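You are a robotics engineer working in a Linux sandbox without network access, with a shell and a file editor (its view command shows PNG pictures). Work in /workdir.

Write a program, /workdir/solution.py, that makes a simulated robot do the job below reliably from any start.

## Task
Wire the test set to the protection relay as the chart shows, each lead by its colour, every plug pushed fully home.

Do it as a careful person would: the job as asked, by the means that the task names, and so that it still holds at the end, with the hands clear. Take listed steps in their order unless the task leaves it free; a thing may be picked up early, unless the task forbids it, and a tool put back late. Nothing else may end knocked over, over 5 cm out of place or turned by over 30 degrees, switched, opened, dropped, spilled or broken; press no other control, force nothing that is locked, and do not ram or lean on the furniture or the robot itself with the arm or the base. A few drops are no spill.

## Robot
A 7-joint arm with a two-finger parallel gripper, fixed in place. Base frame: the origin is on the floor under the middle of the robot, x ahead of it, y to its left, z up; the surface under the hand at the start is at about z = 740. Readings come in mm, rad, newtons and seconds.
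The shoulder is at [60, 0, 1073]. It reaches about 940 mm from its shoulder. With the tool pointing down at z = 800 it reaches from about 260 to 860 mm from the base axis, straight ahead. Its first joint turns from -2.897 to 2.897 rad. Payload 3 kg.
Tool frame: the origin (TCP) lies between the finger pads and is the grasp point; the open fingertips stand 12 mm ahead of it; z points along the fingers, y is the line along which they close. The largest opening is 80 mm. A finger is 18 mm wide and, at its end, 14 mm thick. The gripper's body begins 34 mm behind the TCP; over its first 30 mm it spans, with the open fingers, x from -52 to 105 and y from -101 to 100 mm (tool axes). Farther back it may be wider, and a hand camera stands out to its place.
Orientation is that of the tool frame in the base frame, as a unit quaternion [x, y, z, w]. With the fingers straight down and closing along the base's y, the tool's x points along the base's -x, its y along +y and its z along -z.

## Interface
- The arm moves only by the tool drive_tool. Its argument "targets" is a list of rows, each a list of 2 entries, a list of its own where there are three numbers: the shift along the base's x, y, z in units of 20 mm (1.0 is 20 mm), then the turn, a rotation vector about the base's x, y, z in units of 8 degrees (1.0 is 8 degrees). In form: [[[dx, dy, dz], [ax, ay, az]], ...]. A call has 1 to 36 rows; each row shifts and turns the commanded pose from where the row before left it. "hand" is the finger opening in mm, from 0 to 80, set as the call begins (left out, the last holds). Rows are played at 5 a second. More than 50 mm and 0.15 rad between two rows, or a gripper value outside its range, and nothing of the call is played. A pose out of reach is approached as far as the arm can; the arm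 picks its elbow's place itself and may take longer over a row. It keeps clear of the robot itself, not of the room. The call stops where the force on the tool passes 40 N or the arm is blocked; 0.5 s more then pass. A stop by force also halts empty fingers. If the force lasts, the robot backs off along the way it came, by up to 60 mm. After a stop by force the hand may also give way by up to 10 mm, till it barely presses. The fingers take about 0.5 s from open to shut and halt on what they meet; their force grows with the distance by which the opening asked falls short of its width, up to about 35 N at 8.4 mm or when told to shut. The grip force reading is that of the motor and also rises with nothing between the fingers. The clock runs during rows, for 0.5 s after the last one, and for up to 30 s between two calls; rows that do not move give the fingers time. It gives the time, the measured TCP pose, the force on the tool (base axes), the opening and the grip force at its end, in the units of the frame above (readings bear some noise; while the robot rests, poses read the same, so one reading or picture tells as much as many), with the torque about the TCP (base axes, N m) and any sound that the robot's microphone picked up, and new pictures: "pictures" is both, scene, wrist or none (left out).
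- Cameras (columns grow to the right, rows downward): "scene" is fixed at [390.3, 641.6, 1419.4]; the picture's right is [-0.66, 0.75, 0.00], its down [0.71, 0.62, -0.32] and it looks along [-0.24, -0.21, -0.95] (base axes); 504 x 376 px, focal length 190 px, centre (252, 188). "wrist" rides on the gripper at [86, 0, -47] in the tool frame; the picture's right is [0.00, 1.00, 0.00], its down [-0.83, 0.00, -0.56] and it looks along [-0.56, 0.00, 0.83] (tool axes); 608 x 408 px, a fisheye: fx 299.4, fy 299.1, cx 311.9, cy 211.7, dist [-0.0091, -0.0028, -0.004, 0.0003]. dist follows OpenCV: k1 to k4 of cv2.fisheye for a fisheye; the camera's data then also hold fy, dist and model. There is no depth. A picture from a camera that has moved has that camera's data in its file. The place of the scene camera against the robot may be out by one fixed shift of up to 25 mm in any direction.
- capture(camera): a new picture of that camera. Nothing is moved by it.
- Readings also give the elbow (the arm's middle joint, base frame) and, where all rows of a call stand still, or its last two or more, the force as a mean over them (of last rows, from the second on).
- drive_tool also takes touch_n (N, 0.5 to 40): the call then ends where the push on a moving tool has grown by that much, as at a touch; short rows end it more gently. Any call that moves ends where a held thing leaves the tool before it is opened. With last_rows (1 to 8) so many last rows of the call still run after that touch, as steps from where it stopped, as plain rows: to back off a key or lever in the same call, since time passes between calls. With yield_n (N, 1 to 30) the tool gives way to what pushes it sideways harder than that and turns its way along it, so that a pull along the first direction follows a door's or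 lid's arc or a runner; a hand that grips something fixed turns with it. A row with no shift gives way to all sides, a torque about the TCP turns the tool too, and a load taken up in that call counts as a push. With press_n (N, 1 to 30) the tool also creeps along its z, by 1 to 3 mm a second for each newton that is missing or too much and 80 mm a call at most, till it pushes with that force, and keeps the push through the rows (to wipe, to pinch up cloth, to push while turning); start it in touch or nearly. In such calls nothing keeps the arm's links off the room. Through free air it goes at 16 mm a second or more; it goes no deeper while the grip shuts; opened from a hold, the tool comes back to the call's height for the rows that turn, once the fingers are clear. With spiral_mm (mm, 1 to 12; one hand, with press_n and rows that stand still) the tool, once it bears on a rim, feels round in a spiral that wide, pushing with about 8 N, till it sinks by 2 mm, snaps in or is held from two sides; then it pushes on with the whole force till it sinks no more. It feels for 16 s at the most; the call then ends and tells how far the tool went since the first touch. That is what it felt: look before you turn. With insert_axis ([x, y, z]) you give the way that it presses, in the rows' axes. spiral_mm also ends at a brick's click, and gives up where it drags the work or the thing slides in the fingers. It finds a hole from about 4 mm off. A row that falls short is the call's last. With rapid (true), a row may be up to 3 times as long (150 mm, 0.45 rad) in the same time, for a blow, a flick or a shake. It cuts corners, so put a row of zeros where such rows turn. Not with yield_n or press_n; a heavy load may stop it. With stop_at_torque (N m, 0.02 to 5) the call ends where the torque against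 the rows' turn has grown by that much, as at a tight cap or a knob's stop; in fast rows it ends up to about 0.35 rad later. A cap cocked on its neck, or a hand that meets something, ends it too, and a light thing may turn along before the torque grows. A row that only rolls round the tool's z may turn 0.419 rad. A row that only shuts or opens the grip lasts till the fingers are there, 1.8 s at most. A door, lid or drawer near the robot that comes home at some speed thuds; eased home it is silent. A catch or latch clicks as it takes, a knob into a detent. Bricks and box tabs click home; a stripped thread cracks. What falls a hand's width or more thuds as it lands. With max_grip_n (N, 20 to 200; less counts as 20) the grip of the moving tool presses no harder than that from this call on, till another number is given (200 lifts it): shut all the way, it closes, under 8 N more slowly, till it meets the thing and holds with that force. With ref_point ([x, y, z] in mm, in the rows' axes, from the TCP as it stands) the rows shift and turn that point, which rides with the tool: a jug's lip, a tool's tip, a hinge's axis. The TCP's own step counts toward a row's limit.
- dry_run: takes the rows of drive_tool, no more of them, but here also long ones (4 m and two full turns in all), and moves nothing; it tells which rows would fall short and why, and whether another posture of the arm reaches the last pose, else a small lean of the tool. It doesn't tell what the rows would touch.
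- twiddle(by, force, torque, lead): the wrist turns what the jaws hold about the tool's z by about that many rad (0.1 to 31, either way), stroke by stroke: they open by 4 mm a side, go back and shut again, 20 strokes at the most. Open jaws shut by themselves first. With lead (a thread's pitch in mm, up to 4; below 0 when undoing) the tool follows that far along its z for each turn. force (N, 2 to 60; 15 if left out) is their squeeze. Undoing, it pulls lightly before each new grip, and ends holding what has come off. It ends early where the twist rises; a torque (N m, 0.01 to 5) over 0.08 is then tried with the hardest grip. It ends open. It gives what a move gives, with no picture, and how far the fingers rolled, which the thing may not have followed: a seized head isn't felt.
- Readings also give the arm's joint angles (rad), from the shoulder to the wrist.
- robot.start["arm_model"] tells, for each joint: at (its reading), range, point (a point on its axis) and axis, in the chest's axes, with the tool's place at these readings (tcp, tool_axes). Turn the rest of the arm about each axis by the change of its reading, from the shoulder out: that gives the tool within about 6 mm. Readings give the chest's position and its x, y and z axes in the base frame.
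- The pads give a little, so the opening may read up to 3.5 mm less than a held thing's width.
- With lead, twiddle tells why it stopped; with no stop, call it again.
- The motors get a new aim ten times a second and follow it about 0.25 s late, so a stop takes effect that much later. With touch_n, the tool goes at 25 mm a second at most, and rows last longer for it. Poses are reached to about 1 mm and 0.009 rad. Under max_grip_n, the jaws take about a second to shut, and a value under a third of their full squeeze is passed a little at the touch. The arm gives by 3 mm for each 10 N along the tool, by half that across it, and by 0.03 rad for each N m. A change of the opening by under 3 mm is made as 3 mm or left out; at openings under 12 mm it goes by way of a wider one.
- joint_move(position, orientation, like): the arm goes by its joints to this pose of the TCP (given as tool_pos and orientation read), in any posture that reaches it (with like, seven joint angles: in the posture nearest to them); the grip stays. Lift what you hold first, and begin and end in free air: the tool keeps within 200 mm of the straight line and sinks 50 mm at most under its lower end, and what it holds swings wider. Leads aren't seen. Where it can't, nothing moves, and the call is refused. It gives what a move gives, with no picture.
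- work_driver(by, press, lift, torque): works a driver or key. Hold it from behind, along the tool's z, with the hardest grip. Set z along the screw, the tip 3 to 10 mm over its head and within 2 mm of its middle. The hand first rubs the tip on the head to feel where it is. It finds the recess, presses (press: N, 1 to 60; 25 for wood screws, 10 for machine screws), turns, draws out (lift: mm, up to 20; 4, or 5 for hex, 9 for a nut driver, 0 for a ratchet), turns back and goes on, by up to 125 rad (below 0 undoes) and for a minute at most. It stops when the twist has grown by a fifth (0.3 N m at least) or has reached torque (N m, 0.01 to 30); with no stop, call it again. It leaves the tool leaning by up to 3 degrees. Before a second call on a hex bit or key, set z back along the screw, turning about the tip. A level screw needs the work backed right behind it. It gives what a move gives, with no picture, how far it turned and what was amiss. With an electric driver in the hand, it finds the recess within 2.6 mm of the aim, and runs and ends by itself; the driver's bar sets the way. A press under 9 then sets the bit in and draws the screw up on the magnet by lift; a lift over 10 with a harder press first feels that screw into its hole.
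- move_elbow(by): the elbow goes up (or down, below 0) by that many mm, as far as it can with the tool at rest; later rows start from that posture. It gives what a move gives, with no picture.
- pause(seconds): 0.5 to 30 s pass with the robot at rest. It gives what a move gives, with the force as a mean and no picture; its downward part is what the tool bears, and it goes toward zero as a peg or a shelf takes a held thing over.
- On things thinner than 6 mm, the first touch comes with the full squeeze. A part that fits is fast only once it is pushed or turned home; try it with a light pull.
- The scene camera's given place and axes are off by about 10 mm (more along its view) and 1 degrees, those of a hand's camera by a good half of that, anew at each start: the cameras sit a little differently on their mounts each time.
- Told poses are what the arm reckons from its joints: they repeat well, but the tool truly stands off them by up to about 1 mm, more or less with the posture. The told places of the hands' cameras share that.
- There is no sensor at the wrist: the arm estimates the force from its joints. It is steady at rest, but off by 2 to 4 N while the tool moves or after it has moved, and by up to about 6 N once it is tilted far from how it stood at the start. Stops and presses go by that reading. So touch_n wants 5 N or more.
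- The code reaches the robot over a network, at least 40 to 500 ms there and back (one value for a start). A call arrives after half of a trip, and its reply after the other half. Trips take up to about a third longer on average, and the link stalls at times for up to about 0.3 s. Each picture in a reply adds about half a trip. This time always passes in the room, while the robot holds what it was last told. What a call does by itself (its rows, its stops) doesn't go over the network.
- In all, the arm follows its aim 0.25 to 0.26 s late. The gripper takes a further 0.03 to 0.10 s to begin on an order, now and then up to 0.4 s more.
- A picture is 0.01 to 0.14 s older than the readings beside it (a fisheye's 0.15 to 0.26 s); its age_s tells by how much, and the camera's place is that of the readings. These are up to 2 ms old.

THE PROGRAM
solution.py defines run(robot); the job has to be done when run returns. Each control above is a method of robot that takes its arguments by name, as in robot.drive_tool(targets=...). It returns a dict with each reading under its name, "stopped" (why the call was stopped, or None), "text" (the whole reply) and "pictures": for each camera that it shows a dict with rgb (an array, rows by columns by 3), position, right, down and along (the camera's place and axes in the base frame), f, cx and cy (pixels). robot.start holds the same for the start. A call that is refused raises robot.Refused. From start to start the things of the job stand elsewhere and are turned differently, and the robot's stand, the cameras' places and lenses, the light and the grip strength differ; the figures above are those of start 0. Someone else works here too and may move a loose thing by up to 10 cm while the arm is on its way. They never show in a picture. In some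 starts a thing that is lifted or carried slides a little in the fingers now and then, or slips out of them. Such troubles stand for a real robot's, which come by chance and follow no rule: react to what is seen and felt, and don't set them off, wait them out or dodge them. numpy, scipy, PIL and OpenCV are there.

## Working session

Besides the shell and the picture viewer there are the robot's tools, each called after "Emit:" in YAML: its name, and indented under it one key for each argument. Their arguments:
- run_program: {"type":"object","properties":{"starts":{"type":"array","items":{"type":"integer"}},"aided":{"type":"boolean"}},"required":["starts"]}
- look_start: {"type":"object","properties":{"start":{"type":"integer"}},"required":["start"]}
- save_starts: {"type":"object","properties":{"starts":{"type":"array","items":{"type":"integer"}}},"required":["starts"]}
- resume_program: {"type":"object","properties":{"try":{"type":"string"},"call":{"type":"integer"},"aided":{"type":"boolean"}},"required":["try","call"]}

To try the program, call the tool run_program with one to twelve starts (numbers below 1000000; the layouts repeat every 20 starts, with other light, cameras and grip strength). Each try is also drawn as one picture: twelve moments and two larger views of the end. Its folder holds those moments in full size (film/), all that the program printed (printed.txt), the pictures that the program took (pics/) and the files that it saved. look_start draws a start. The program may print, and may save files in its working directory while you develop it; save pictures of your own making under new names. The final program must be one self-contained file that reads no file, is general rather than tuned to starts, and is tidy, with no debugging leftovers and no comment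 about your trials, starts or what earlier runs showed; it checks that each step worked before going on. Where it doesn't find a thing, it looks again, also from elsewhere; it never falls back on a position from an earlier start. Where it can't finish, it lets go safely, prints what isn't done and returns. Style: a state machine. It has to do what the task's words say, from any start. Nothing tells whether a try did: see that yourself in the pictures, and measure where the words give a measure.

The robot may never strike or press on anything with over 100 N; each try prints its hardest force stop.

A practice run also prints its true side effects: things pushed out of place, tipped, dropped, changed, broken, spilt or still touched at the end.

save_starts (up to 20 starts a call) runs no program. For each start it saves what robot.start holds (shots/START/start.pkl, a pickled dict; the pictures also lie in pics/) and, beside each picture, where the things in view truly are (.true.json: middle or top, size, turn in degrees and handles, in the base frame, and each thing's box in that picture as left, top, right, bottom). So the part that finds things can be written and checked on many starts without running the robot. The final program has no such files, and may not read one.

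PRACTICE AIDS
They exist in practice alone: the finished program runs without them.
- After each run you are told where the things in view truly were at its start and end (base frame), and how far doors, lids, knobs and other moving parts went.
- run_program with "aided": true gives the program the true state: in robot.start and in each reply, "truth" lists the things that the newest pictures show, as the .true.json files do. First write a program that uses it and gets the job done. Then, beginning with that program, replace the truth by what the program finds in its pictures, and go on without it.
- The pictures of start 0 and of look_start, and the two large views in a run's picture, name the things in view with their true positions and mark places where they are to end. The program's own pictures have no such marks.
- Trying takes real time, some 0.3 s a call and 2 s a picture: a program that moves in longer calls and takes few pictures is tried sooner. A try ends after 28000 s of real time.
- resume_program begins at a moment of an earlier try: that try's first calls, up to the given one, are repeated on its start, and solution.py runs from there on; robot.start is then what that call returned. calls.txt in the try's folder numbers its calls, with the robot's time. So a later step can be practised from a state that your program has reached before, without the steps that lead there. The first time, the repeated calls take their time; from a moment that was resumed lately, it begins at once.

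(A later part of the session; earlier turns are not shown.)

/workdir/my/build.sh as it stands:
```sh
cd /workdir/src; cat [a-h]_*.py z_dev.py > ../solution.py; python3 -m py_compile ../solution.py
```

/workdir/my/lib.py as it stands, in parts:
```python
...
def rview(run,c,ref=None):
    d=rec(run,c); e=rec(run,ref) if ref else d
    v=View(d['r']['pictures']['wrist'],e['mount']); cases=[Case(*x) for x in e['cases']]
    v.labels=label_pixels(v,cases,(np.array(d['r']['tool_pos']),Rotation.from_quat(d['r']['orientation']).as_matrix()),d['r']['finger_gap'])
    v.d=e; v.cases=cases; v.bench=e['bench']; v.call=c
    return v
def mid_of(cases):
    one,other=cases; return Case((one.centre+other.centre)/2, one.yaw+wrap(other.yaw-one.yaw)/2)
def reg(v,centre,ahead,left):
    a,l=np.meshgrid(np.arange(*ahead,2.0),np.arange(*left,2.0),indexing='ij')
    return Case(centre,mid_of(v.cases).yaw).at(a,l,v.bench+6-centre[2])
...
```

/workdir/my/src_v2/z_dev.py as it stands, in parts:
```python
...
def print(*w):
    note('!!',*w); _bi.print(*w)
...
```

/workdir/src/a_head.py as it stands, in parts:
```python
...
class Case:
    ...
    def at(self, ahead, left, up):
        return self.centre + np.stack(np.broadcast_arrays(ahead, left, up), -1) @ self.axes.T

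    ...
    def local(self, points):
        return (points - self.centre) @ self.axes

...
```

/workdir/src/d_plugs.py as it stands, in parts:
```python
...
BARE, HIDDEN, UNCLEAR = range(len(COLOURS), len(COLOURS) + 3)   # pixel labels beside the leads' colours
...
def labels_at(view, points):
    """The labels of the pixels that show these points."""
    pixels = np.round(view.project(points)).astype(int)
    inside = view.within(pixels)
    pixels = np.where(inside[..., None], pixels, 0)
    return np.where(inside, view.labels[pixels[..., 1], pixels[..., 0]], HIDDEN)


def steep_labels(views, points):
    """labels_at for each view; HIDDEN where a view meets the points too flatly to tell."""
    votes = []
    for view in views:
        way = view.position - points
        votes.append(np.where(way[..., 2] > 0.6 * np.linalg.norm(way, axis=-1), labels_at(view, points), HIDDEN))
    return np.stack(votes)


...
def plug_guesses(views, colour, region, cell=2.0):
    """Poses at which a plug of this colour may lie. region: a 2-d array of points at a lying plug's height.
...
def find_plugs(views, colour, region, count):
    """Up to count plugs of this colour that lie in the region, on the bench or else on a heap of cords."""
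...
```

View /workdir/my/t.png

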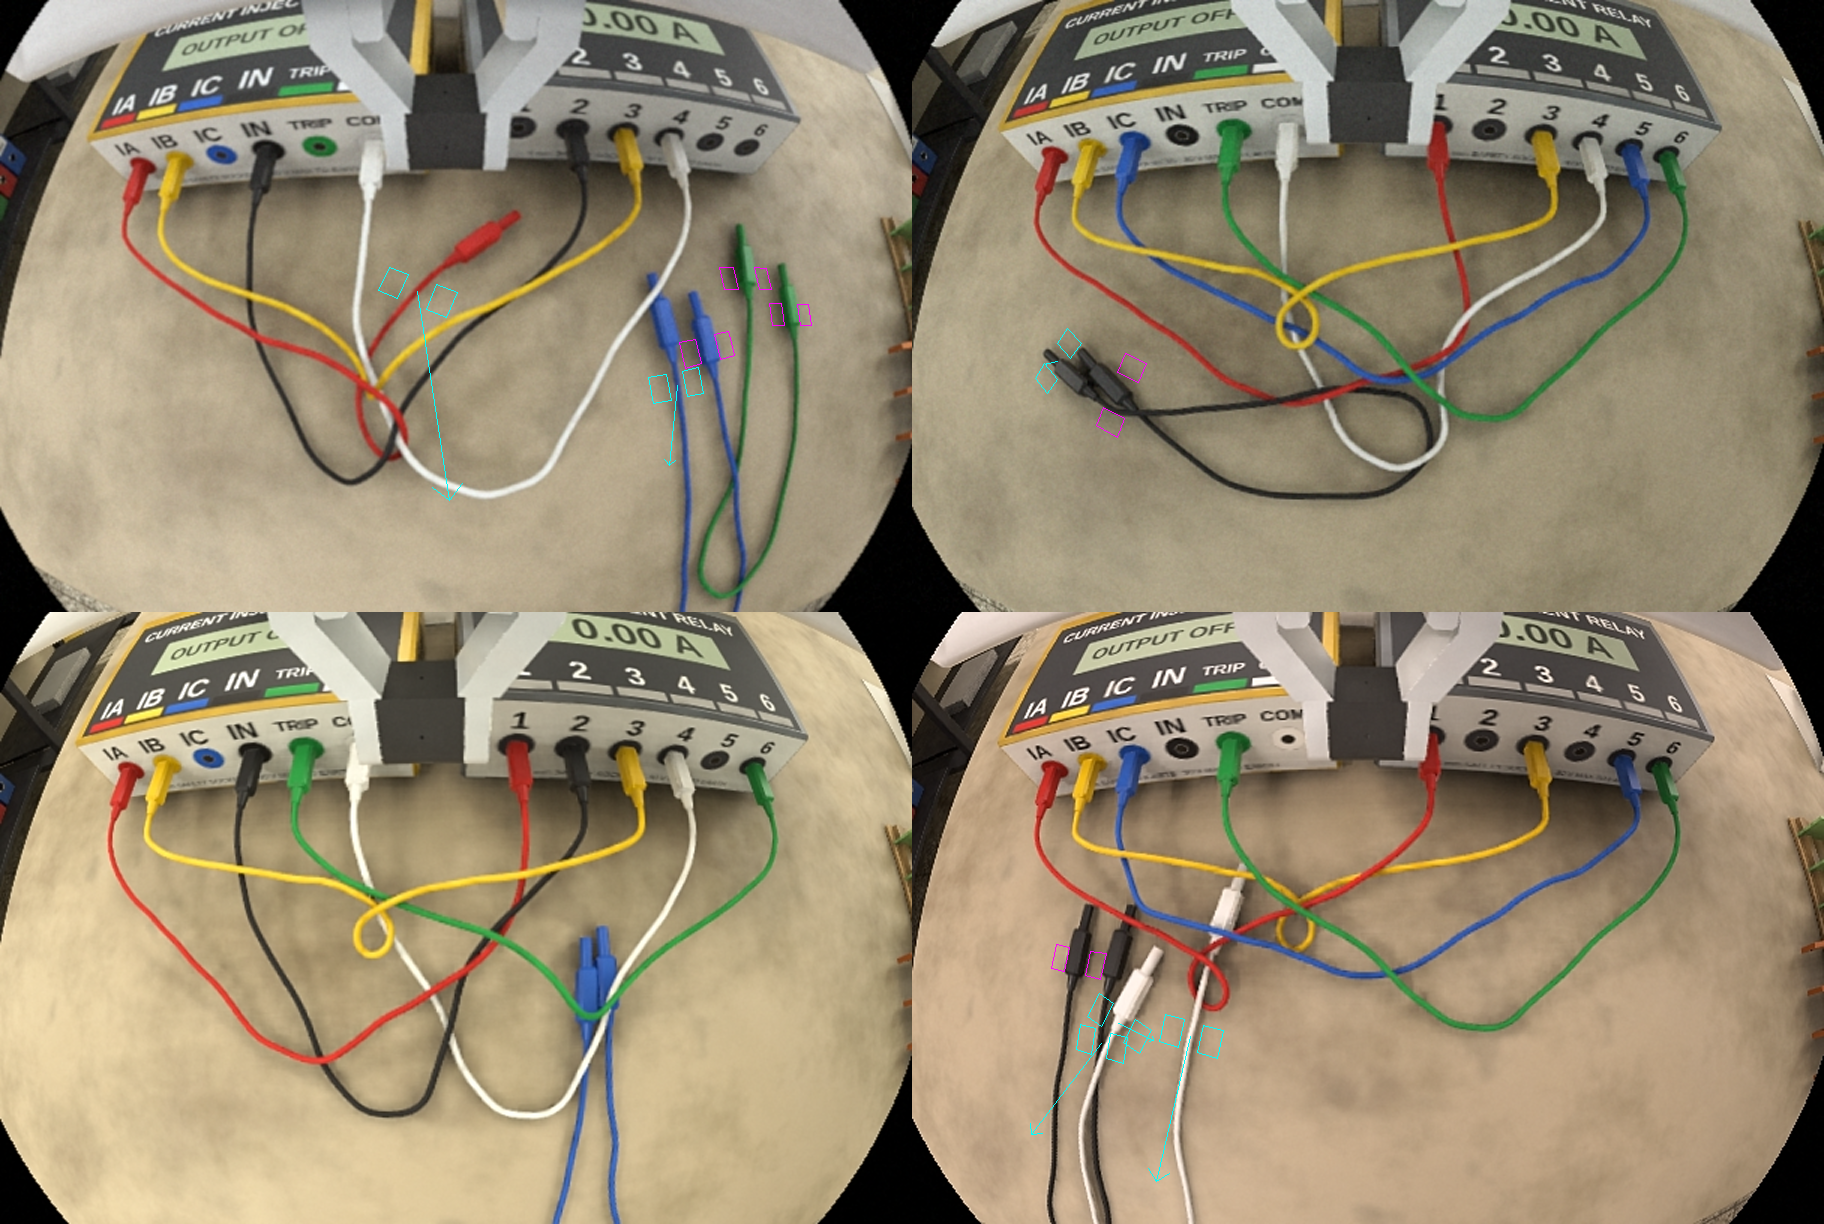

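```bash
cd /workdir && cat > my/t17.py <<'E'
exec(open('/workdir/my/lib.py').read())
vs=[rview('012_start1',c) for c in range(247,266)]; v=vs[1]; m=mid_of(v.cases); R=reg(v,m.centre,(-355,150),(-430,430))
ps=find_plugs(vs[:3],2,R,2)
pts=np.concatenate([p.at(np.arange(-25,28,2.)) for p in ps])
for v,l in zip(vs,steep_labels(vs,pts)): print(v.call,m.local(v.position).round(),np.bincount(l,minlength=9))
for n in (3,5,9,18,19): print(n,len(plug_guesses(vs[:n],2,R)),[round(float(p.match),2) for p in find_plugs(vs[:n],2,R,2)])
E
python3 my/t17.py
```

```text
247 [-235. -244.  223.] [ 0  0 37  0  5  0  1  0 11]
248 [-190.   -5.  223.] [ 0  0 45  0  5  0  2  0  2]
249 [-156.  254.  223.] [ 0  0 25  0  2  0  0 27  0]
250 [-110. -156.  223.] [ 0  0 43  0  5  0  1  0  5]
251 [-280.  106.  223.] [ 0  0 37  0 10  0  3  0  4]
252 [-50. 355. 223.] [ 0  0  0  0  0  0  0 54  0]
253 [-90. 105. 223.] [ 0  0 48  0  2  0  4  0  0]
254 [-299. -155.  223.] [ 0  0 41  0  4  0  3  1  5]
255 [ -99. -369.  223.] [ 0  0 30  0  5  2  5  0 12]
256 [-235. -246.  223.] [ 0  0 41  0  5  1  1  0  6]
257 [-190.   -5.  223.] [ 0  0 45  0  4  0  3  0  2]
258 [-156.  255.  223.] [ 0  0 22  0  2  0  2 28  0]
259 [-100. -135.  224.] [ 0  0 43  0  5  0  1  0  5]
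260 [-271.  125.  223.] [ 0  0 34  0 11  1  5  0  3]
261 [-40. 376. 222.] [ 0  0  0  0  0  0  0 54  0]
262 [-80. 123. 224.] [ 0  0 49  0  2  0  3  0  0]
263 [-290. -135.  223.] [ 0  0 44  0  5  0  0  0  5]
264 [ -87. -353.  223.] [ 0  0 32  0  6  1  4  0 11]
265 [-118. -105.  142.] [ 0  0 44  0  5  0  2  0  3]
3 2 [0.92, 0.87]
5 2 [0.91, 0.87]
9 1 [0.68]
18 0 []
19 0 []
```

```bash
cd /workdir && cat > my/sub.py <<'E'
def sub(p,*pairs):
    s=open(p).read()
    for a,b in pairs:
        assert s.count(a)==1,(p,a,s.count(a))
        s=s.replace(a,b)
    open(p,'w').write(s)
E
python3 - <<'E'
exec(open('my/sub.py').read())
sub('src/d_plugs.py',
('''    """labels_at for each view; HIDDEN where a view meets the points too flatly to tell."""
    votes = []
    for view in views:
        way = view.position - points
        votes.append(np.where(way[..., 2] > 0.6 * np.linalg.norm(way, axis=-1), labels_at(view, points), HIDDEN))
    return np.stack(votes)
''','''    """labels_at for each view, but for each point only from the three nearest views that see it steeply."""
    ways = np.stack([view.position - points for view in views])
    distances = np.linalg.norm(ways, axis=-1)
    votes = np.where(ways[..., 2] > 0.6 * distances, np.stack([labels_at(view, points) for view in views]), HIDDEN)
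    ranks = np.where(votes == HIDDEN, np.inf, distances).argsort(0).argsort(0)
    return np.where(ranks < 3, votes, HIDDEN)
'''))
E
python3 my/t17.py | tail -5; sh my/build.sh; python3 -m py_compile solution.py
```

```text
3 2 [0.92, 0.87]
5 2 [0.91, 0.86]
9 2 [0.9, 0.88]
18 2 [0.89, 0.85]
19 2 [0.91, 0.91]
```

Emit:
run_program:
  starts: [3,5,6,7,8,9,10,11,12,13,14,15]

```text
start 3: the program ran to its end; ended at 654 s after 257 calls; force stops 0; side effects: none; picture: runs/013_start3/film.png
truly, at the start (base frame, mm): red test lead middle [323.0, -89.0, 743.0]; red plug middle [467.0, -85.0, 746.0], turned -98.0 degrees; red plug middle [461.0, -130.0, 746.0], turned -98.0 degrees; yellow test lead middle [450.0, 236.0, 743.0]; yellow plug middle [590.0, 269.0, 746.0], turned -86.0 degrees; yellow plug middle [593.0, 224.0, 746.0], turned -86.0 degrees; blue test lead middle [387.0, -237.0, 743.0]; blue plug middle [529.0, -229.0, 746.0], turned -95.0 degrees; blue plug middle [526.0, -274.0, 746.0], turned -95.0 degrees; black test lead middle [414.0, 111.0, 743.0]; black plug middle [556.0, 125.0, 746.0], turned -93.0 degrees; black plug middle [554.0, 80.0, 746.0], turned -93.0 degrees; green test lead middle [358.0, -309.0, 743.0]; green plug middle [501.0, -323.0, 746.0], turned -106.0 degrees; green plug middle [488.0, -366.0, 746.0], turned -106.0 degrees; white test lead middle [374.0, -14.0, 743.0]
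truly, at the end (base frame, mm): red test lead middle [493.0, -25.0, 759.0]; red plug middle [597.0, 145.0, 785.0], turned -90.0 degrees; red plug middle [595.0, -138.0, 785.0], turned -92.0 degrees; yellow test lead middle [517.0, -52.0, 775.0]; yellow plug middle [597.0, 107.0, 785.0], turned -90.0 degrees; yellow plug middle [592.0, -214.0, 785.0], turned -93.0 degrees; blue test lead middle [496.0, -108.0, 766.0]; blue plug middle [597.0, 69.0, 785.0], turned -90.0 degrees; blue plug middle [589.0, -290.0, 785.0], turned -93.0 degrees; black test lead middle [466.0, -73.0, 757.0]; black plug middle [597.0, 31.0, 785.0], turned -90.0 degrees; black plug middle [594.0, -176.0, 785.0], turned -92.0 degrees; green test lead middle [484.0, -163.0, 765.0]; green plug middle [597.0, -7.0, 785.0], turned -90.0 degrees; green plug middle [588.0, -328.0, 785.0], turned -92.0 degrees; white test lead middle [478.0, -126.0, 763.0]
chart: red to 1, yellow to 3, blue to 5, black to 2, green to 6, white to 4
All six leads are wired as the chart shows, every plug home.
wall 1543

start 5: the program ran to its end; ended at 950 s after 431 calls; force stops 11, the hardest at 162 N; side effects: none; picture: runs/013_start5/film.png
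truly, at the start (base frame, mm): red test lead middle [442.0, 225.0, 743.0]; red plug middle [523.0, 344.0, 746.0], turned -43.0 degrees; red plug middle [556.0, 313.0, 746.0], turned -43.0 degrees; yellow test lead middle [220.0, 480.0, 743.0]; yellow plug middle [319.0, 584.0, 746.0], turned -52.0 degrees; yellow plug middle [346.0, 549.0, 746.0], turned -52.0 degrees; blue test lead middle [496.0, 123.0, 744.0]; blue plug middle [555.0, 232.0, 746.0], turned -54.0 degrees; blue plug middle [612.0, 229.0, 746.0], turned -39.0 degrees; black test lead middle [305.0, 354.0, 743.0]; black plug middle [373.0, 481.0, 746.0], turned -36.0 degrees; black plug middle [409.0, 453.0, 746.0], turned -45.0 degrees; green test lead middle [514.0, 89.0, 743.0]; green plug middle [621.0, 186.0, 746.0], turned -55.0 degrees; green plug middle [647.0, 144.0, 746.0], turned -58.0 degrees; white test lead middle [346.0, 312.0, 744.0]
truly, at the end (base frame, mm): red test lead middle [494.0, 205.0, 754.0]; red plug middle [586.0, 275.0, 756.0], turned 132.0 degrees; red plug middle [473.0, 331.0, 747.0], turned 151.0 degrees; yellow test lead middle [426.0, 407.0, 775.0]; yellow plug middle [605.0, 348.0, 785.0], turned -63.0 degrees; yellow plug middle [418.0, 569.0, 785.0], turned -45.0 degrees; blue test lead middle [451.0, 347.0, 767.0]; blue plug middle [444.0, 542.0, 785.0], turned -45.0 degrees; blue plug middle [639.0, 280.0, 785.0], turned -63.0 degrees; black test lead middle [417.0, 386.0, 758.0]; black plug middle [471.0, 515.0, 785.0], turned -45.0 degrees; black plug middle [587.0, 382.0, 785.0], turned -63.0 degrees; green test lead middle [471.0, 325.0, 763.0]; green plug middle [498.0, 488.0, 785.0], turned -45.0 degrees; green plug middle [656.0, 246.0, 785.0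], turned -63.0 degrees; white test lead middle [461.0, 322.0, 761.0]
chart: red to 1, yellow to 3, blue to 5, black to 2, green to 6, white to 4
red lead: the plug slipped in the fingers
red lead: the plug could not be brought to its socket
red lead: the plug could not be brought to its socket
red lead: the plug could not be brought to its socket
red lead: the plug could not be brought to its socket
red lead: the plug could not be brought to its socket
red lead: the plug could not be brought to its socket
red lead: the plug could not be brought to its socket
red lead: the plug could not be brought to its socket
red lead: the plug could not be brought to its socket
red lead: the plug could not be brought to its socket
Not done: red lead at the test set; red lead at the relay
wall 2660

start 6: the program ran to its end; ended at 1957 s after 833 calls; force stops 4, the hardest at 85 N; side effects: none; picture: runs/013_start6/film.png
truly, at the start (base frame, mm): red test lead middle [358.0, 177.0, 743.0]; red plug middle [450.0, 279.0, 746.0], turned -51.0 degrees; red plug middle [482.0, 256.0, 746.0], turned -54.0 degrees; yellow test lead middle [195.0, 458.0, 743.0]; yellow plug middle [293.0, 564.0, 746.0], turned -52.0 degrees; yellow plug middle [321.0, 528.0, 746.0], turned -52.0 degrees; blue test lead middle [458.0, 90.0, 745.0]; blue plug middle [496.0, 218.0, 746.0], turned -33.0 degrees; blue plug middle [553.0, 209.0, 747.0], turned -41.0 degrees; black test lead middle [266.0, 315.0, 743.0]; black plug middle [349.0, 432.0, 746.0], turned -44.0 degrees; black plug middle [381.0, 400.0, 746.0], turned -44.0 degrees; green test lead middle [481.0, 104.0, 743.0]; green plug middle [606.0, 173.0, 746.0], turned -71.0 degrees; green plug middle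 [622.0, 131.0, 746.0], turned -71.0 degrees; white test lead middle [370.0, 268.0, 744.0]
truly, at the end (base frame, mm): red test lead middle [410.0, 363.0, 762.0]; red plug middle [355.0, 561.0, 785.0], turned -45.0 degrees; red plug middle [535.0, 177.0, 749.0], turned -148.0 degrees; yellow test lead middle [333.0, 368.0, 755.0]; yellow plug middle [457.0, 246.0, 747.0], turned -109.0 degrees; yellow plug middle [382.0, 534.0, 785.0], turned -45.0 degrees; blue test lead middle [449.0, 332.0, 762.0]; blue plug middle [409.0, 507.0, 785.0], turned -45.0 degrees; blue plug middle [642.0, 268.0, 785.0], turned -51.0 degrees; black test lead middle [400.0, 373.0, 765.0]; black plug middle [568.0, 355.0, 785.0], turned -51.0 degrees; black plug middle [435.0, 480.0, 785.0], turned -45.0 degrees; green test lead middle [495.0, 289.0, 762.0]; green plug middle [666.0, 239.0, 785.0], turned -51.0 degrees; green plug middle [462.0, 453.0, 785.0], turned -45.0 degrees; white test lead middle [471.0, 309.0, 760.0]
chart: red to 1, yellow to 3, blue to 5, black to 2, green to 6, white to 4
green lead: the plug did not go home
yellow lead: the plug could not be brought to its socket
yellow lead: the plug did not go home
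black lead: the fingers shut to 0 mm, not on the lead alone
red lead: the hand met something on its way down
red lead: the hand met something on its way down
red lead: the hand met something on its way down
red lead: the hand met something on its way down
red lead: the hand met something on its way down
yellow lead: no place was found at which it can be taken
black lead: no place was found at which it can be taken
yellow lead: the hand met something on its way down
yellow lead: the hand met something on its way down
yellow lead: the hand met something on its way down
yellow lead: the hand met something on its way down
yellow lead: the hand met something on its way down
yellow lead: the hand met something on its way down
yellow lead: the hand met something on its way down
yellow lead: the hand met something on its way down
yellow lead: the hand met something on its way down
yellow lead: the hand met something on its way down
yellow lead: the hand met something on its way down
red lead: the plug could not be brought to its socket
red lead: the fingers shut to 0 mm, not on the lead alone
red lead: the fingers shut to 6 mm, not on the lead alone
red lead: the fingers shut to 0 mm, not on the lead alone
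red lead: the plug could not be brought to its socket
red lead: the plug did not go home
red lead: the fingers shut to 16 mm, not on the lead alone
red lead: the fingers shut to 16 mm, not on the lead alone
red lead: the fingers shut to 16 mm, not on the lead alone
yellow lead: the plug did not go home
Not done: red lead at the relay; yellow lead at the relay
wall 4593

start 7: the program ran to its end; ended at 3189 s after 1163 calls; force stops 13, the hardest at 102 N; side effects: none; picture: runs/013_start7/film.png
truly, at the start (base frame, mm): red test lead middle [357.0, -74.0, 743.0]; red plug middle [498.0, -48.0, 746.0], turned -89.0 degrees; red plug middle [499.0, -93.0, 746.0], turned -89.0 degrees; yellow test lead middle [385.0, 268.0, 743.0]; yellow plug middle [528.0, 275.0, 746.0], turned -96.0 degrees; yellow plug middle [523.0, 230.0, 746.0], turned -96.0 degrees; blue test lead middle [358.0, -180.0, 743.0]; blue plug middle [501.0, -168.0, 746.0], turned -94.0 degrees; blue plug middle [498.0, -212.0, 746.0], turned -94.0 degrees; black test lead middle [399.0, 35.0, 744.0]; black plug middle [515.0, 123.0, 746.0], turned -61.0 degrees; black plug middle [526.0, 92.0, 746.0], turned -51.0 degrees; green test lead middle [321.0, -332.0, 743.0]; green plug middle [451.0, -272.0, 746.0], turned -74.0 degrees; green plug middle [463.0, -315.0, 746.0], turned -74.0 degrees; white test lead middle [407.0, 5.0, 743.0]
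truly, at the end (base frame, mm): red test lead middle [482.0, 27.0, 764.0]; red plug middle [593.0, 192.0, 785.0], turned -90.0 degrees; yellow test lead middle [501.0, -14.0, 764.0]; yellow plug middle [593.0, 154.0, 785.0], turned -90.0 degrees; blue test lead middle [455.0, -124.0, 771.0]; blue plug middle [410.0, 13.0, 748.0], turned -155.0 degrees; black test lead middle [456.0, -42.0, 760.0]; black plug middle [376.0, 3.0, 749.0], turned -118.0 degrees; black plug middle [594.0, 78.0, 785.0], turned 91.0 degrees; green test lead middle [476.0, -108.0, 773.0]; green plug middle [595.0, 40.0, 785.0], turned -90.0 degrees; white test lead middle [478.0, -108.0, 766.0]; white plug middle [596.0, 2.0, 785.0], turned -89.0 degrees; test set middle [682.0, 98.0, 785.0], turned -89.0 degrees; hook-up chart middle [873.0, -56.0, 882.0], turned -92.0 degrees; protection relay middle [679.0, -226.0, 785.0], turned -113.0 degrees
chart: red to 1, yellow to 3, blue to 5, black to 2, green to 6, white to 4
yellow lead: the plug did not go home
yellow lead: the fingers shut to 16 mm, not on the lead alone
yellow lead: the fingers shut to 16 mm, not on the lead alone
black lead: the fingers shut to 18 mm, not on the lead alone
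black lead: the fingers shut to 24 mm, not on the lead alone
black lead: the hand met something on its way down
blue lead: the plug did not go home
blue lead: the plug could not be brought to its socket
blue lead: the hand met something on its way down
red lead: the plug slipped in the fingers
red lead: the plug did not go home
red lead: the plug did not go home
black lead: its plug is not where it was seen
blue lead: the plug could not be brought to its socket
black lead: the plug did not go home
blue lead: the fingers shut to 0 mm, not on the lead alone
black lead: the hand met something on its way down
black lead: the fingers shut to 0 mm, not on the lead alone
black lead: the hand met something on its way down
black lead: the hand met something on its way down
black lead: the fingers shut to 16 mm, not on the lead alone
black lead: the hand met something on its way down
black lead: the hand met something on its way down
black lead: the hand met something on its way down
black lead: the hand met something on its way down
blue lead: the plug could not be brought to its socket
blue lead: the plug could not be brought to its socket
blue lead: the plug could not be brought to its socket
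blue lead: the hand met something on its way down
blue lead: the hand met something on its way down
red lead: the hand met something on its way down
red lead: the hand met something on its way down
red lead: the plug did not go home
red lead: its plug is not where it was seen
red lead: the plug did not go home
red lead: the plug did not go home
red lead: the fingers shut to 0 mm, not on the lead alone
blue lead: the fingers shut to 0 mm, not on the lead alone
red lead: the fingers shut to 0 mm, not on the lead alone
blue lead: the fingers shut to 2 mm, not on the lead alone
blue lead: the hand met something on its way down
red lead: the fingers shut to 0 mm, not on the lead alone
green lead: its plug has come out again
Not done: red lead at the relay; blue lead at the test set; blue lead at the relay; black lead at the relay
wall 9373

start 8: the program ran to its end; ended at 741 s after 275 calls; force stops 2, the hardest at 40 N; side effects: none; picture: runs/013_start8/film.png
truly, at the start (base frame, mm): red test lead middle [335.0, 227.0, 743.0]; red plug middle [380.0, 364.0, 746.0], turned -27.0 degrees; red plug middle [420.0, 343.0, 746.0], turned -27.0 degrees; yellow test lead middle [100.0, 539.0, 743.0]; yellow plug middle [173.0, 663.0, 746.0], turned -39.0 degrees; yellow plug middle [208.0, 634.0, 746.0], turned -39.0 degrees; blue test lead middle [443.0, 186.0, 743.0]; blue plug middle [510.0, 318.0, 746.0], turned -34.0 degrees; blue plug middle [538.0, 288.0, 746.0], turned -36.0 degrees; black test lead middle [166.0, 448.0, 743.0]; black plug middle [256.0, 560.0, 746.0], turned -48.0 degrees; black plug middle [286.0, 526.0, 746.0], turned -48.0 degrees; green test lead middle [450.0, 116.0, 743.0]; green plug middle [549.0, 219.0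, 746.0], turned -49.0 degrees; green plug middle [576.0, 185.0, 746.0], turned -53.0 degrees; white test lead middle [242.0, 383.0, 743.0]
truly, at the end (base frame, mm): red test lead middle [326.0, 429.0, 762.0]; red plug middle [278.0, 619.0, 785.0], turned -44.0 degrees; red plug middle [486.0, 434.0, 785.0], turned -46.0 degrees; yellow test lead middle [385.0, 412.0, 769.0]; yellow plug middle [305.0, 593.0, 785.0], turned -44.0 degrees; yellow plug middle [538.0, 379.0, 785.0], turned -46.0 degrees; blue test lead middle [395.0, 370.0, 765.0]; blue plug middle [332.0, 566.0, 785.0], turned -44.0 degrees; blue plug middle [591.0, 325.0, 785.0], turned -46.0 degrees; black test lead middle [349.0, 374.0, 764.0]; black plug middle [359.0, 540.0, 785.0], turned -44.0 degrees; black plug middle [512.0, 407.0, 785.0], turned -47.0 degrees; green test lead middle [425.0, 326.0, 763.0]; green plug middle [386.0, 513.0, 785.0], turned -44.0 degrees; green plug middle [617.0, 297.0, 785.0], turned -46.0 degrees; white test lead middle [388.0, 361.0, 759.0]
chart: red to 1, yellow to 3, blue to 5, black to 2, green to 6, white to 4
All six leads are wired as the chart shows, every plug home.
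wall 1883

start 9: the program ran to its end; ended at 1931 s after 791 calls; force stops 25, the hardest at 154 N; side effects: none; picture: runs/013_start9/film.png
truly, at the start (base frame, mm): red test lead middle [446.0, 302.0, 743.0]; red plug middle [549.0, 393.0, 746.0], turned -60.0 degrees; red plug middle [581.0, 364.0, 746.0], turned -57.0 degrees; yellow test lead middle [340.0, 573.0, 744.0]; yellow plug middle [354.0, 714.0, 746.0], turned -17.0 degrees; yellow plug middle [399.0, 705.0, 746.0], turned -15.0 degrees; blue test lead middle [582.0, 132.0, 744.0]; blue plug middle [602.0, 274.0, 746.0], turned -16.0 degrees; blue plug middle [643.0, 261.0, 746.0], turned -22.0 degrees; black test lead middle [305.0, 491.0, 743.0]; black plug middle [440.0, 532.0, 747.0], turned -84.0 degrees; black plug middle [450.0, 490.0, 746.0], turned -80.0 degrees; green test lead middle [601.0, 104.0, 744.0]; green plug middle [696.0, 207.0, 746.0], turned -49.0 degrees; green plug middle [726.0, 179.0, 746.0], turned -51.0 degrees; white test lead middle [416.0, 357.0, 743.0]
truly, at the end (base frame, mm): red test lead middle [457.0, 388.0, 762.0]; red plug middle [419.0, 545.0, 785.0], turned -24.0 degrees; red plug middle [632.0, 415.0, 785.0], turned -43.0 degrees; yellow test lead middle [496.0, 375.0, 765.0]; yellow plug middle [689.0, 364.0, 785.0], turned -42.0 degrees; yellow plug middle [342.0, 458.0, 749.0], turned -9.0 degrees; blue test lead middle [553.0, 340.0, 767.0]; blue plug middle [489.0, 515.0, 785.0], turned -24.0 degrees; blue plug middle [745.0, 313.0, 785.0], turned -42.0 degrees; black test lead middle [483.0, 391.0, 772.0]; black plug middle [660.0, 390.0, 785.0], turned -43.0 degrees; black plug middle [388.0, 435.0, 746.0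], turned -49.0 degrees; green test lead middle [465.0, 361.0, 760.0]; green plug middle [643.0, 355.0, 748.0], turned -35.0 degrees; green plug middle [447.0, 453.0, 751.0], turned 84.0 degrees; white test lead middle [557.0, 321.0, 763.0]
lack to 2, green to 6, white to 4
black lead: the fingers shut to 0 mm, not on the lead alone
green lead: the plug did not go home
green lead: the plug did not go home
yellow lead: the plug could not be brought to its socket
yellow lead: the hand met something on its way down
black lead: the fingers shut to 0 mm, not on the lead alone
yellow lead: the fingers shut to 0 mm, not on the lead alone
yellow lead: the plug could not be brought to its socket
black lead: the plug could not be brought to its socket
green lead: the plug could not be brought to its socket
green lead: the plug could not be brought to its socket
black lead: the hand met something on its way down
yellow lead: there is no room for the hand at its plug
green lead: the plug could not be brought to its socket
black lead: the hand met something on its way down
black lead: the hand met something on its way down
yellow lead: the fingers shut to 0 mm, not on the lead alone
black lead: the hand met something on its way down
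black lead: the hand met something on its way down
black lead: the hand met something on its way down
yellow lead: there is no room for the hand at its plug
yellow lead: there is no room for the hand at its plug
yellow lead: the fingers shut to 0 mm, not on the lead alone
black lead: the hand met something on its way down
black lead: the hand met something on its way down
black lead: the hand met something on its way down
black lead: the hand met something on its way down
yellow lead: there is no room for the hand at its plug
black lead: the hand met something on its way down
green lead: the plug could not be brought to its socket
black lead: the plug could not be brought to its socket
yellow lead: the fingers shut to 16 mm, not on the lead alone
yellow lead: the fingers shut to 16 mm, not on the lead alone
yellow lead: the fingers shut to 15 mm, not on the lead alone
green lead: the plug could not be brought to its socket
green lead: the plug could not be brought to its socket
yellow lead: the fingers shut to 16 mm, not on the lead alone
yellow lead: the fingers shut to 16 mm, not on the lead alone
green lead: the hand met something on its way down
green lead: the hand met something on its way down
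green lead: the hand met something on its way down
green lead: the hand met something on its way down
green lead: the hand met something on its way down
Not done: yellow lead at the test set; black lead at the test set; green lead at the test set; green lead at the relay
wall 6129

start 10: the program ran to its end; ended at 687 s after 266 calls; force stops 0; side effects: none; picture: runs/013_start10/film.png
truly, at the start (base frame, mm): red test lead middle [396.0, -142.0, 744.0]; red plug middle [501.0, -55.0, 746.0], turned -68.0 degrees; red plug middle [541.0, -99.0, 746.0], turned -67.0 degrees; yellow test lead middle [375.0, 178.0, 743.0]; yellow plug middle [514.0, 214.0, 746.0], turned -84.0 degrees; yellow plug middle [519.0, 169.0, 746.0], turned -84.0 degrees; blue test lead middle [394.0, -180.0, 744.0]; blue plug middle [534.0, -191.0, 746.0], turned -99.0 degrees; blue plug middle [532.0, -214.0, 746.0], turned -95.0 degrees; black test lead middle [404.0, 110.0, 743.0]; black plug middle [545.0, 133.0, 746.0], turned -90.0 degrees; black plug middle [545.0, 87.0, 746.0], turned -90.0 degrees; green test lead middle [336.0, -352.0, 743.0]; green plug middle [453.0, -269.0, 746.0], turned -64.0 degrees; green plug middle [473.0, -309.0, 746.0], turned -64.0 degrees; white test lead middle [349.0, 49.0, 743.0]
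truly, at the end (base frame, mm): red test lead middle [472.0, 44.0, 769.0]; red plug middle [588.0, 193.0, 785.0], turned -88.0 degrees; red plug middle [589.0, -95.0, 785.0], turned -89.0 degrees; yellow test lead middle [497.0, -10.0, 769.0]; yellow plug middle [591.0, -171.0, 785.0], turned -89.0 degrees; yellow plug middle [590.0, 155.0, 785.0], turned -87.0 degrees; blue test lead middle [496.0, -66.0, 777.0]; blue plug middle [591.0, 117.0, 785.0], turned -87.0 degrees; blue plug middle [593.0, -247.0, 785.0], turned -89.0 degrees; black test lead middle [467.0, -51.0, 759.0]; black plug middle [593.0, 79.0, 785.0], turned -87.0 degrees; black plug middle [590.0, -134.0, 785.0], turned -88.0 degrees; green test lead middle [486.0, -125.0, 762.0]; green plug middle [594.0, 41.0, 785.0], turned -87.0 degrees; green plug middle [593.0, -285.0, 785.0], turned -89.0 degrees; white test lead middle [467.0, -93.0, 763.0]
chart: red to 1, yellow to 3, blue to 5, black to 2, green to 6, white to 4
All six leads are wired as the chart shows, every plug home.
wall 1709

start 11: the program ran to its end; ended at 647 s after 244 calls; force stops 1, the hardest at 46 N; side effects: none; picture: runs/013_start11/film.png
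truly, at the start (base frame, mm): red test lead middle [343.0, -152.0, 743.0]; red plug middle [462.0, -67.0, 746.0], turned -61.0 degrees; red plug middle [474.0, -102.0, 746.0], turned -65.0 degrees; yellow test lead middle [392.0, 207.0, 743.0]; yellow plug middle [528.0, 254.0, 746.0], turned -80.0 degrees; yellow plug middle [536.0, 210.0, 746.0], turned -80.0 degrees; blue test lead middle [347.0, -212.0, 744.0]; blue plug middle [493.0, -188.0, 746.0], turned -87.0 degrees; blue plug middle [483.0, -227.0, 746.0], turned -88.0 degrees; black test lead middle [365.0, 126.0, 743.0]; black plug middle [503.0, 162.0, 746.0], turned -84.0 degrees; black plug middle [508.0, 118.0, 746.0], turned -84.0 degrees; green test lead middle [399.0, -274.0, 744.0]; green plug middle [535.0, -284.0, 746.0], turned -105.0 degrees; green plug middle [538.0, -331.0, 746.0], turned -105.0 degrees; white test lead middle [398.0, -16.0, 743.0]
truly, at the end (base frame, mm): red test lead middle [486.0, 53.0, 763.0]; red plug middle [602.0, 205.0, 785.0], turned -93.0 degrees; red plug middle [604.0, -79.0, 785.0], turned -91.0 degrees; yellow test lead middle [511.0, 6.0, 773.0]; yellow plug middle [603.0, -155.0, 785.0], turned -91.0 degrees; yellow plug middle [600.0, 167.0, 785.0], turned -93.0 degrees; blue test lead middle [501.0, -45.0, 777.0]; blue plug middle [598.0, 130.0, 785.0], turned -93.0 degrees; blue plug middle [602.0, -231.0, 785.0], turned -91.0 degrees; black test lead middle [476.0, -5.0, 760.0]; black plug middle [596.0, 92.0, 785.0], turned -93.0 degrees; black plug middle [604.0, -117.0, 785.0], turned -91.0 degrees; green test lead middle [506.0, -108.0, 771.0]; green plug middle [601.0, -269.0, 785.0], turned -91.0 degrees; green plug middle [593.0, 54.0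, 785.0], turned -93.0 degrees; white test lead middle [471.0, -77.0, 763.0]
chart: red to 1, yellow to 3, blue to 5, black to 2, green to 6, white to 4
All six leads are wired as the chart shows, every plug home.
wall 1691

start 12: the program ran to its end; ended at 1744 s after 691 calls; force stops 19, the hardest at 482 N; side effects: none; picture: runs/013_start12/film.png
truly, at the start (base frame, mm): red test lead middle [108.0, -388.0, 743.0]; red plug middle [222.0, -471.0, 746.0], turned -136.0 degrees; red plug middle [196.0, -505.0, 746.0], turned -135.0 degrees; yellow test lead middle [300.0, -229.0, 745.0]; yellow plug middle [442.0, -235.0, 746.0], turned -104.0 degrees; yellow plug middle [436.0, -280.0, 747.0], turned -102.0 degrees; blue test lead middle [32.0, -505.0, 743.0]; blue plug middle [164.0, -560.0, 746.0], turned -122.0 degrees; blue plug middle [141.0, -598.0, 746.0], turned -122.0 degrees; black test lead middle [315.0, -222.0, 743.0]; black plug middle [405.0, -334.0, 746.0], turned -149.0 degrees; black plug middle [366.0, -356.0, 746.0], turned -146.0 degrees; green test lead middle [-70.0, -632.0, 743.0]; green plug middle [73.0, -648.0, 746.0], turned -105.0 degrees; green plug middle [61.0, -691.0, 746.0], turned -105.0 degrees; white test lead middle [188.0, -382.0, 743.0]
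truly, at the end (base frame, mm): red test lead middle [120.0, -373.0, 743.0]; red plug middle [268.0, -336.0, 746.0], turned -110.0 degrees; red plug middle [171.0, -556.0, 746.0], turned -165.0 degrees; yellow test lead middle [151.0, -403.0, 759.0]; yellow plug middle [119.0, -579.0, 746.0], turned 8.0 degrees; yellow plug middle [353.0, -376.0, 785.0], turned -108.0 degrees; blue test lead middle [161.0, -493.0, 767.0]; blue plug middle [340.0, -412.0, 785.0], turned -108.0 degrees; blue plug middle [168.0, -668.0, 785.0], turned -146.0 degrees; black test lead middle [187.0, -454.0, 763.0]; black plug middle [329.0, -448.0, 785.0], turned -108.0 degrees; black plug middle [265.0, -606.0, 785.0], turned -147.0 degrees; green test lead middle [141.0, -520.0, 764.0]; green plug middle [138.0, -691.0, 785.0], turned -146.0 degrees; green plug middle [317.0, -485.0, 785.0], turned -108.0 degrees; white test lead middle [89.0, -422.0, 746.0]
chart: red to 1, yellow to 3, blue to 5, black to 2, green to 6, white to 4
red lead: the hand met something on its way down
blue lead: the plug did not go home
white lead: the plug did not go home
white lead: the plug did not go home
white lead: the plug did not go home
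red lead: no place was found at which it can be taken
red lead: no place was found at which it can be taken
white lead: the plug did not go home
white lead: the plug did not go home
white lead: the plug did not go home
white lead: the plug did not go home
white lead: the plug did not go home
white lead: the plug did not go home
white lead: the plug did not go home
white lead: the plug did not go home
white lead: the plug did not go home
red lead: the plug did not go home
red lead: the plug did not go home
red lead: the plug did not go home
red lead: the plug did not go home
red lead: the plug did not go home
red lead: the plug did not go home
red lead: the plug did not go home
Not done: red lead at the test set; red lead at the relay; white lead at the test set; white lead at the relay
wall 5129

start 13: the program ran to its end; ended at 796 s after 317 calls; force stops 0; side effects: none; picture: runs/013_start13/film.png
truly, at the start (base frame, mm): red test lead middle [433.0, 227.0, 743.0]; red plug middle [536.0, 318.0, 746.0], turned -56.0 degrees; red plug middle [565.0, 294.0, 746.0], turned -56.0 degrees; yellow test lead middle [298.0, 377.0, 745.0]; yellow plug middle [336.0, 522.0, 746.0], turned -24.0 degrees; yellow plug middle [366.0, 495.0, 746.0], turned -19.0 degrees; blue test lead middle [547.0, 116.0, 743.0]; blue plug middle [600.0, 249.0, 746.0], turned -31.0 degrees; blue plug middle [638.0, 226.0, 746.0], turned -31.0 degrees; black test lead middle [326.0, 352.0, 743.0]; black plug middle [428.0, 456.0, 746.0], turned -53.0 degrees; black plug middle [451.0, 416.0, 746.0], turned -45.0 degrees; green test lead middle [627.0, 52.0, 743.0]; green plug middle [735.0, 146.0, 746.0], turned -40.0 degrees; white test lead middle [410.0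, 282.0, 743.0]; white plug middle [494.0, 399.0, 746.0], turned -44.0 degrees
truly, at the end (base frame, mm): red test lead middle [461.0, 391.0, 766.0]; red plug middle [427.0, 571.0, 785.0], turned -44.0 degrees; red plug middle [614.0, 355.0, 785.0], turned -44.0 degrees; yellow test lead middle [520.0, 364.0, 779.0]; yellow plug middle [669.0, 302.0, 785.0], turned -44.0 degrees; yellow plug middle [454.0, 545.0, 785.0], turned -44.0 degrees; blue test lead middle [538.0, 313.0, 773.0]; blue plug middle [481.0, 518.0, 785.0], turned -44.0 degrees; blue plug middle [724.0, 249.0, 785.0], turned -44.0 degrees; black test lead middle [552.0, 336.0, 779.0]; black plug middle [642.0, 328.0, 785.0], turned -56.0 degrees; black plug middle [508.0, 492.0, 785.0], turned -44.0 degrees; green test lead middle [564.0, 278.0, 768.0]; green plug middle [536.0, 465.0, 785.0], turned -44.0 degrees; green plug middle [751.0, 223.0, 785.0], turned -44.0 degrees; white test lead middle [532.0, 273.0, 760.0]
chart: red to 1, yellow to 3, blue to 5, black to 2, green to 6, white to 4
black lead: the plug could not be brought to its socket
black lead: the plug did not go home
blue lead: the fingers shut to 0 mm, not on the lead alone
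black lead: the hand met something on its way down
All six leads are wired as the chart shows, every plug home.
wall 2351

start 14: the program ran to its end; ended at 1310 s after 585 calls; force stops 5, the hardest at 147 N; side effects: none; picture: runs/013_start14/film.png
truly, at the start (base frame, mm): red test lead middle [363.0, 167.0, 743.0]; red plug middle [475.0, 256.0, 746.0], turned -61.0 degrees; red plug middle [497.0, 217.0, 746.0], turned -61.0 degrees; yellow test lead middle [229.0, 351.0, 743.0]; yellow plug middle [314.0, 467.0, 746.0], turned -45.0 degrees; yellow plug middle [346.0, 435.0, 746.0], turned -45.0 degrees; blue test lead middle [468.0, 117.0, 743.0]; blue plug middle [582.0, 203.0, 746.0], turned -62.0 degrees; blue plug middle [604.0, 163.0, 746.0], turned -62.0 degrees; black test lead middle [283.0, 295.0, 743.0]; black plug middle [370.0, 409.0, 746.0], turned -46.0 degrees; black plug middle [401.0, 376.0, 746.0], turned -46.0 degrees; green test lead middle [565.0, 43.0, 743.0]; green plug middle [676.0, 133.0, 746.0], turned -60.0 degrees; green plug middle [699.0, 95.0, 746.0], turned -60.0 degrees; white test lead middle [424.0, 228.0, 747.0]
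truly, at the end (base frame, mm): red test lead middle [401.0, 343.0, 761.0]; red plug middle [391.0, 525.0, 785.0], turned -45.0 degrees; red plug middle [578.0, 341.0, 785.0], turned -51.0 degrees; yellow test lead middle [429.0, 337.0, 779.0]; yellow plug middle [626.0, 282.0, 785.0], turned -51.0 degrees; yellow plug middle [417.0, 498.0, 785.0], turned -45.0 degrees; blue test lead middle [506.0, 46.0, 743.0]; blue plug middle [541.0, 196.0, 746.0], turned -17.0 degrees; blue plug middle [618.0, 134.0, 746.0], turned -42.0 degrees; black test lead middle [339.0, 215.0, 743.0]; black plug middle [346.0, 388.0, 746.0], turned -3.0 degrees; black plug middle [495.0, 240.0, 746.0], turned -59.0 degrees; green test lead middle [542.0, 245.0, 782.0]; green plug middle [698.0, 194.0, 785.0], turned -51.0 degrees; green plug middle [498.0, 417.0, 785.0], turned -45.0 degrees; white test lead middle [483.0, 245.0, 757.0]
chart: red to 1, yellow to 3, blue to 5, black to 2, green to 6, white to 4
blue lead: the plug could not be brought to its socket
blue lead: the plug could not be brought to its socket
blue lead: the plug could not be brought to its socket
black lead: the plug did not go home
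black lead: the plug could not be brought to its socket
black lead: the plug could not be brought to its socket
blue lead: the plug could not be brought to its socket
black lead: the plug could not be brought to its socket
black lead: the plug did not go home
blue lead: the plug could not be brought to its socket
black lead: the plug could not be brought to its socket
blue lead: the plug could not be brought to its socket
black lead: the plug could not be brought to its socket
blue lead: the plug could not be brought to its socket
black lead: the plug did not go home
blue lead: the plug slipped in the fingers
black lead: the plug could not be brought to its socket
blue lead: the plug could not be brought to its socket
blue lead: the plug could not be brought to its socket
black lead: the plug did not go home
black lead: the plug could not be brought to its socket
blue lead: the plug could not be brought to its socket
black lead: the plug could not be brought to its socket
blue lead: the plug could not be brought to its socket
blue lead: the plug could not be brought to its socket
Not done: blue lead at the test set; blue lead at the relay; black lead at the test set; black lead at the relay
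wall 3066

start 15: the program ran to its end; ended at 3022 s after 1128 calls; force stops 5, the hardest at 173 N; side effects: none; picture: runs/013_start15/film.png
truly, at the start (base frame, mm): red test lead middle [372.0, -176.0, 743.0]; red plug middle [512.0, -135.0, 746.0], turned -78.0 degrees; red plug middle [512.0, -180.0, 746.0], turned -85.0 degrees; yellow test lead middle [410.0, 130.0, 743.0]; yellow plug middle [546.0, 175.0, 746.0], turned -82.0 degrees; yellow plug middle [554.0, 132.0, 746.0], turned -85.0 degrees; blue test lead middle [417.0, -234.0, 743.0]; blue plug middle [558.0, -229.0, 746.0], turned -93.0 degrees; blue plug middle [557.0, -274.0, 746.0], turned -94.0 degrees; black test lead middle [394.0, 89.0, 743.0]; black plug middle [536.0, 81.0, 746.0], turned -95.0 degrees; black plug middle [529.0, 42.0, 746.0], turned -99.0 degrees; green test lead middle [405.0, -324.0, 743.0]; green plug middle [546.0, -355.0, 746.0], turned -111.0 degrees; green plug middle [529.0, -397.0, 746.0], turned -111.0 degrees; white test lead middle [347.0, -28.0, 743.0]
truly, at the end (base frame, mm): red test lead middle [507.0, 35.0, 765.0]; red plug middle [597.0, 145.0, 785.0], turned -90.0 degrees; red plug middle [604.0, -38.0, 746.0], turned 0.0 degrees; yellow test lead middle [476.0, -23.0, 760.0]; yellow plug middle [433.0, 15.0, 748.0], turned 144.0 degrees; yellow plug middle [597.0, 107.0, 785.0], turned -90.0 degrees; blue test lead middle [521.0, -109.0, 778.0]; blue plug middle [597.0, 69.0, 785.0], turned 91.0 degrees; blue plug middle [479.0, -281.0, 758.0], turned -152.0 degrees; black test lead middle [552.0, -58.0, 788.0]; black plug middle [521.0, 94.0, 762.0], turned 16.0 degrees; black plug middle [505.0, -42.0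, 765.0], turned 138.0 degrees; green test lead middle [510.0, -128.0, 778.0]; green plug middle [578.0, -313.0, 785.0], turned -96.0 degrees; green plug middle [597.0, -7.0, 785.0], turned -90.0 degrees; white test lead middle [497.0, -77.0, 767.0]
te lead: the plug could not be brought to its socket
white lead: the plug could not be brought to its socket
red lead: the fingers shut to 16 mm, not on the lead alone
white lead: the plug could not be brought to its socket
yellow lead: the plug could not be brought to its socket
white lead: the plug could not be brought to its socket
yellow lead: the hand met something on its way down
white lead: the plug could not be brought to its socket
white lead: the plug could not be brought to its socket
white lead: the plug could not be brought to its socket
white lead: the plug could not be brought to its socket
red lead: the fingers shut to 16 mm, not on the lead alone
red lead: the hand met something on its way down
red lead: the fingers shut to 16 mm, not on the lead alone
red lead: the fingers shut to 16 mm, not on the lead alone
yellow lead: the fingers shut to 0 mm, not on the lead alone
yellow lead: the plug slipped in the fingers
yellow lead: the plug did not go home
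red lead: the plug did not go home
red lead: the plug did not go home
red lead: the fingers shut to 16 mm, not on the lead alone
yellow lead: the plug did not go home
yellow lead: the plug did not go home
red lead: the fingers shut to 16 mm, not on the lead alone
yellow lead: the plug did not go home
yellow lead: the plug did not go home
yellow lead: the plug did not go home
red lead: the fingers shut to 16 mm, not on the lead alone
white lead: the plug could not be brought to its socket
red lead: the fingers shut to 15 mm, not on the lead alone
black lead: the plug did not go home
blue lead: the fingers shut to 0 mm, not on the lead alone
blue lead: the hand met something on its way down
blue lead: the hand met something on its way down
blue lead: the hand met something on its way down
blue lead: the fingers shut to 2 mm, not on the lead alone
blue lead: the plug could not be brought to its socket
blue lead: the hand met something on its way down
blue lead: the plug could not be brought to its socket
blue lead: the plug could not be brought to its socket
blue lead: the hand met something on its way down
black lead: no place was found at which it can be taken
black lead: no place was found at which it can be taken
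black lead: no place was found at which it can be taken
black lead: no place was found at which it can be taken
Not done: red lead at the relay; yellow lead at the relay; blue lead at the relay; black lead at the test set; black lead at the relay; white lead at the relay
wall 10101
```

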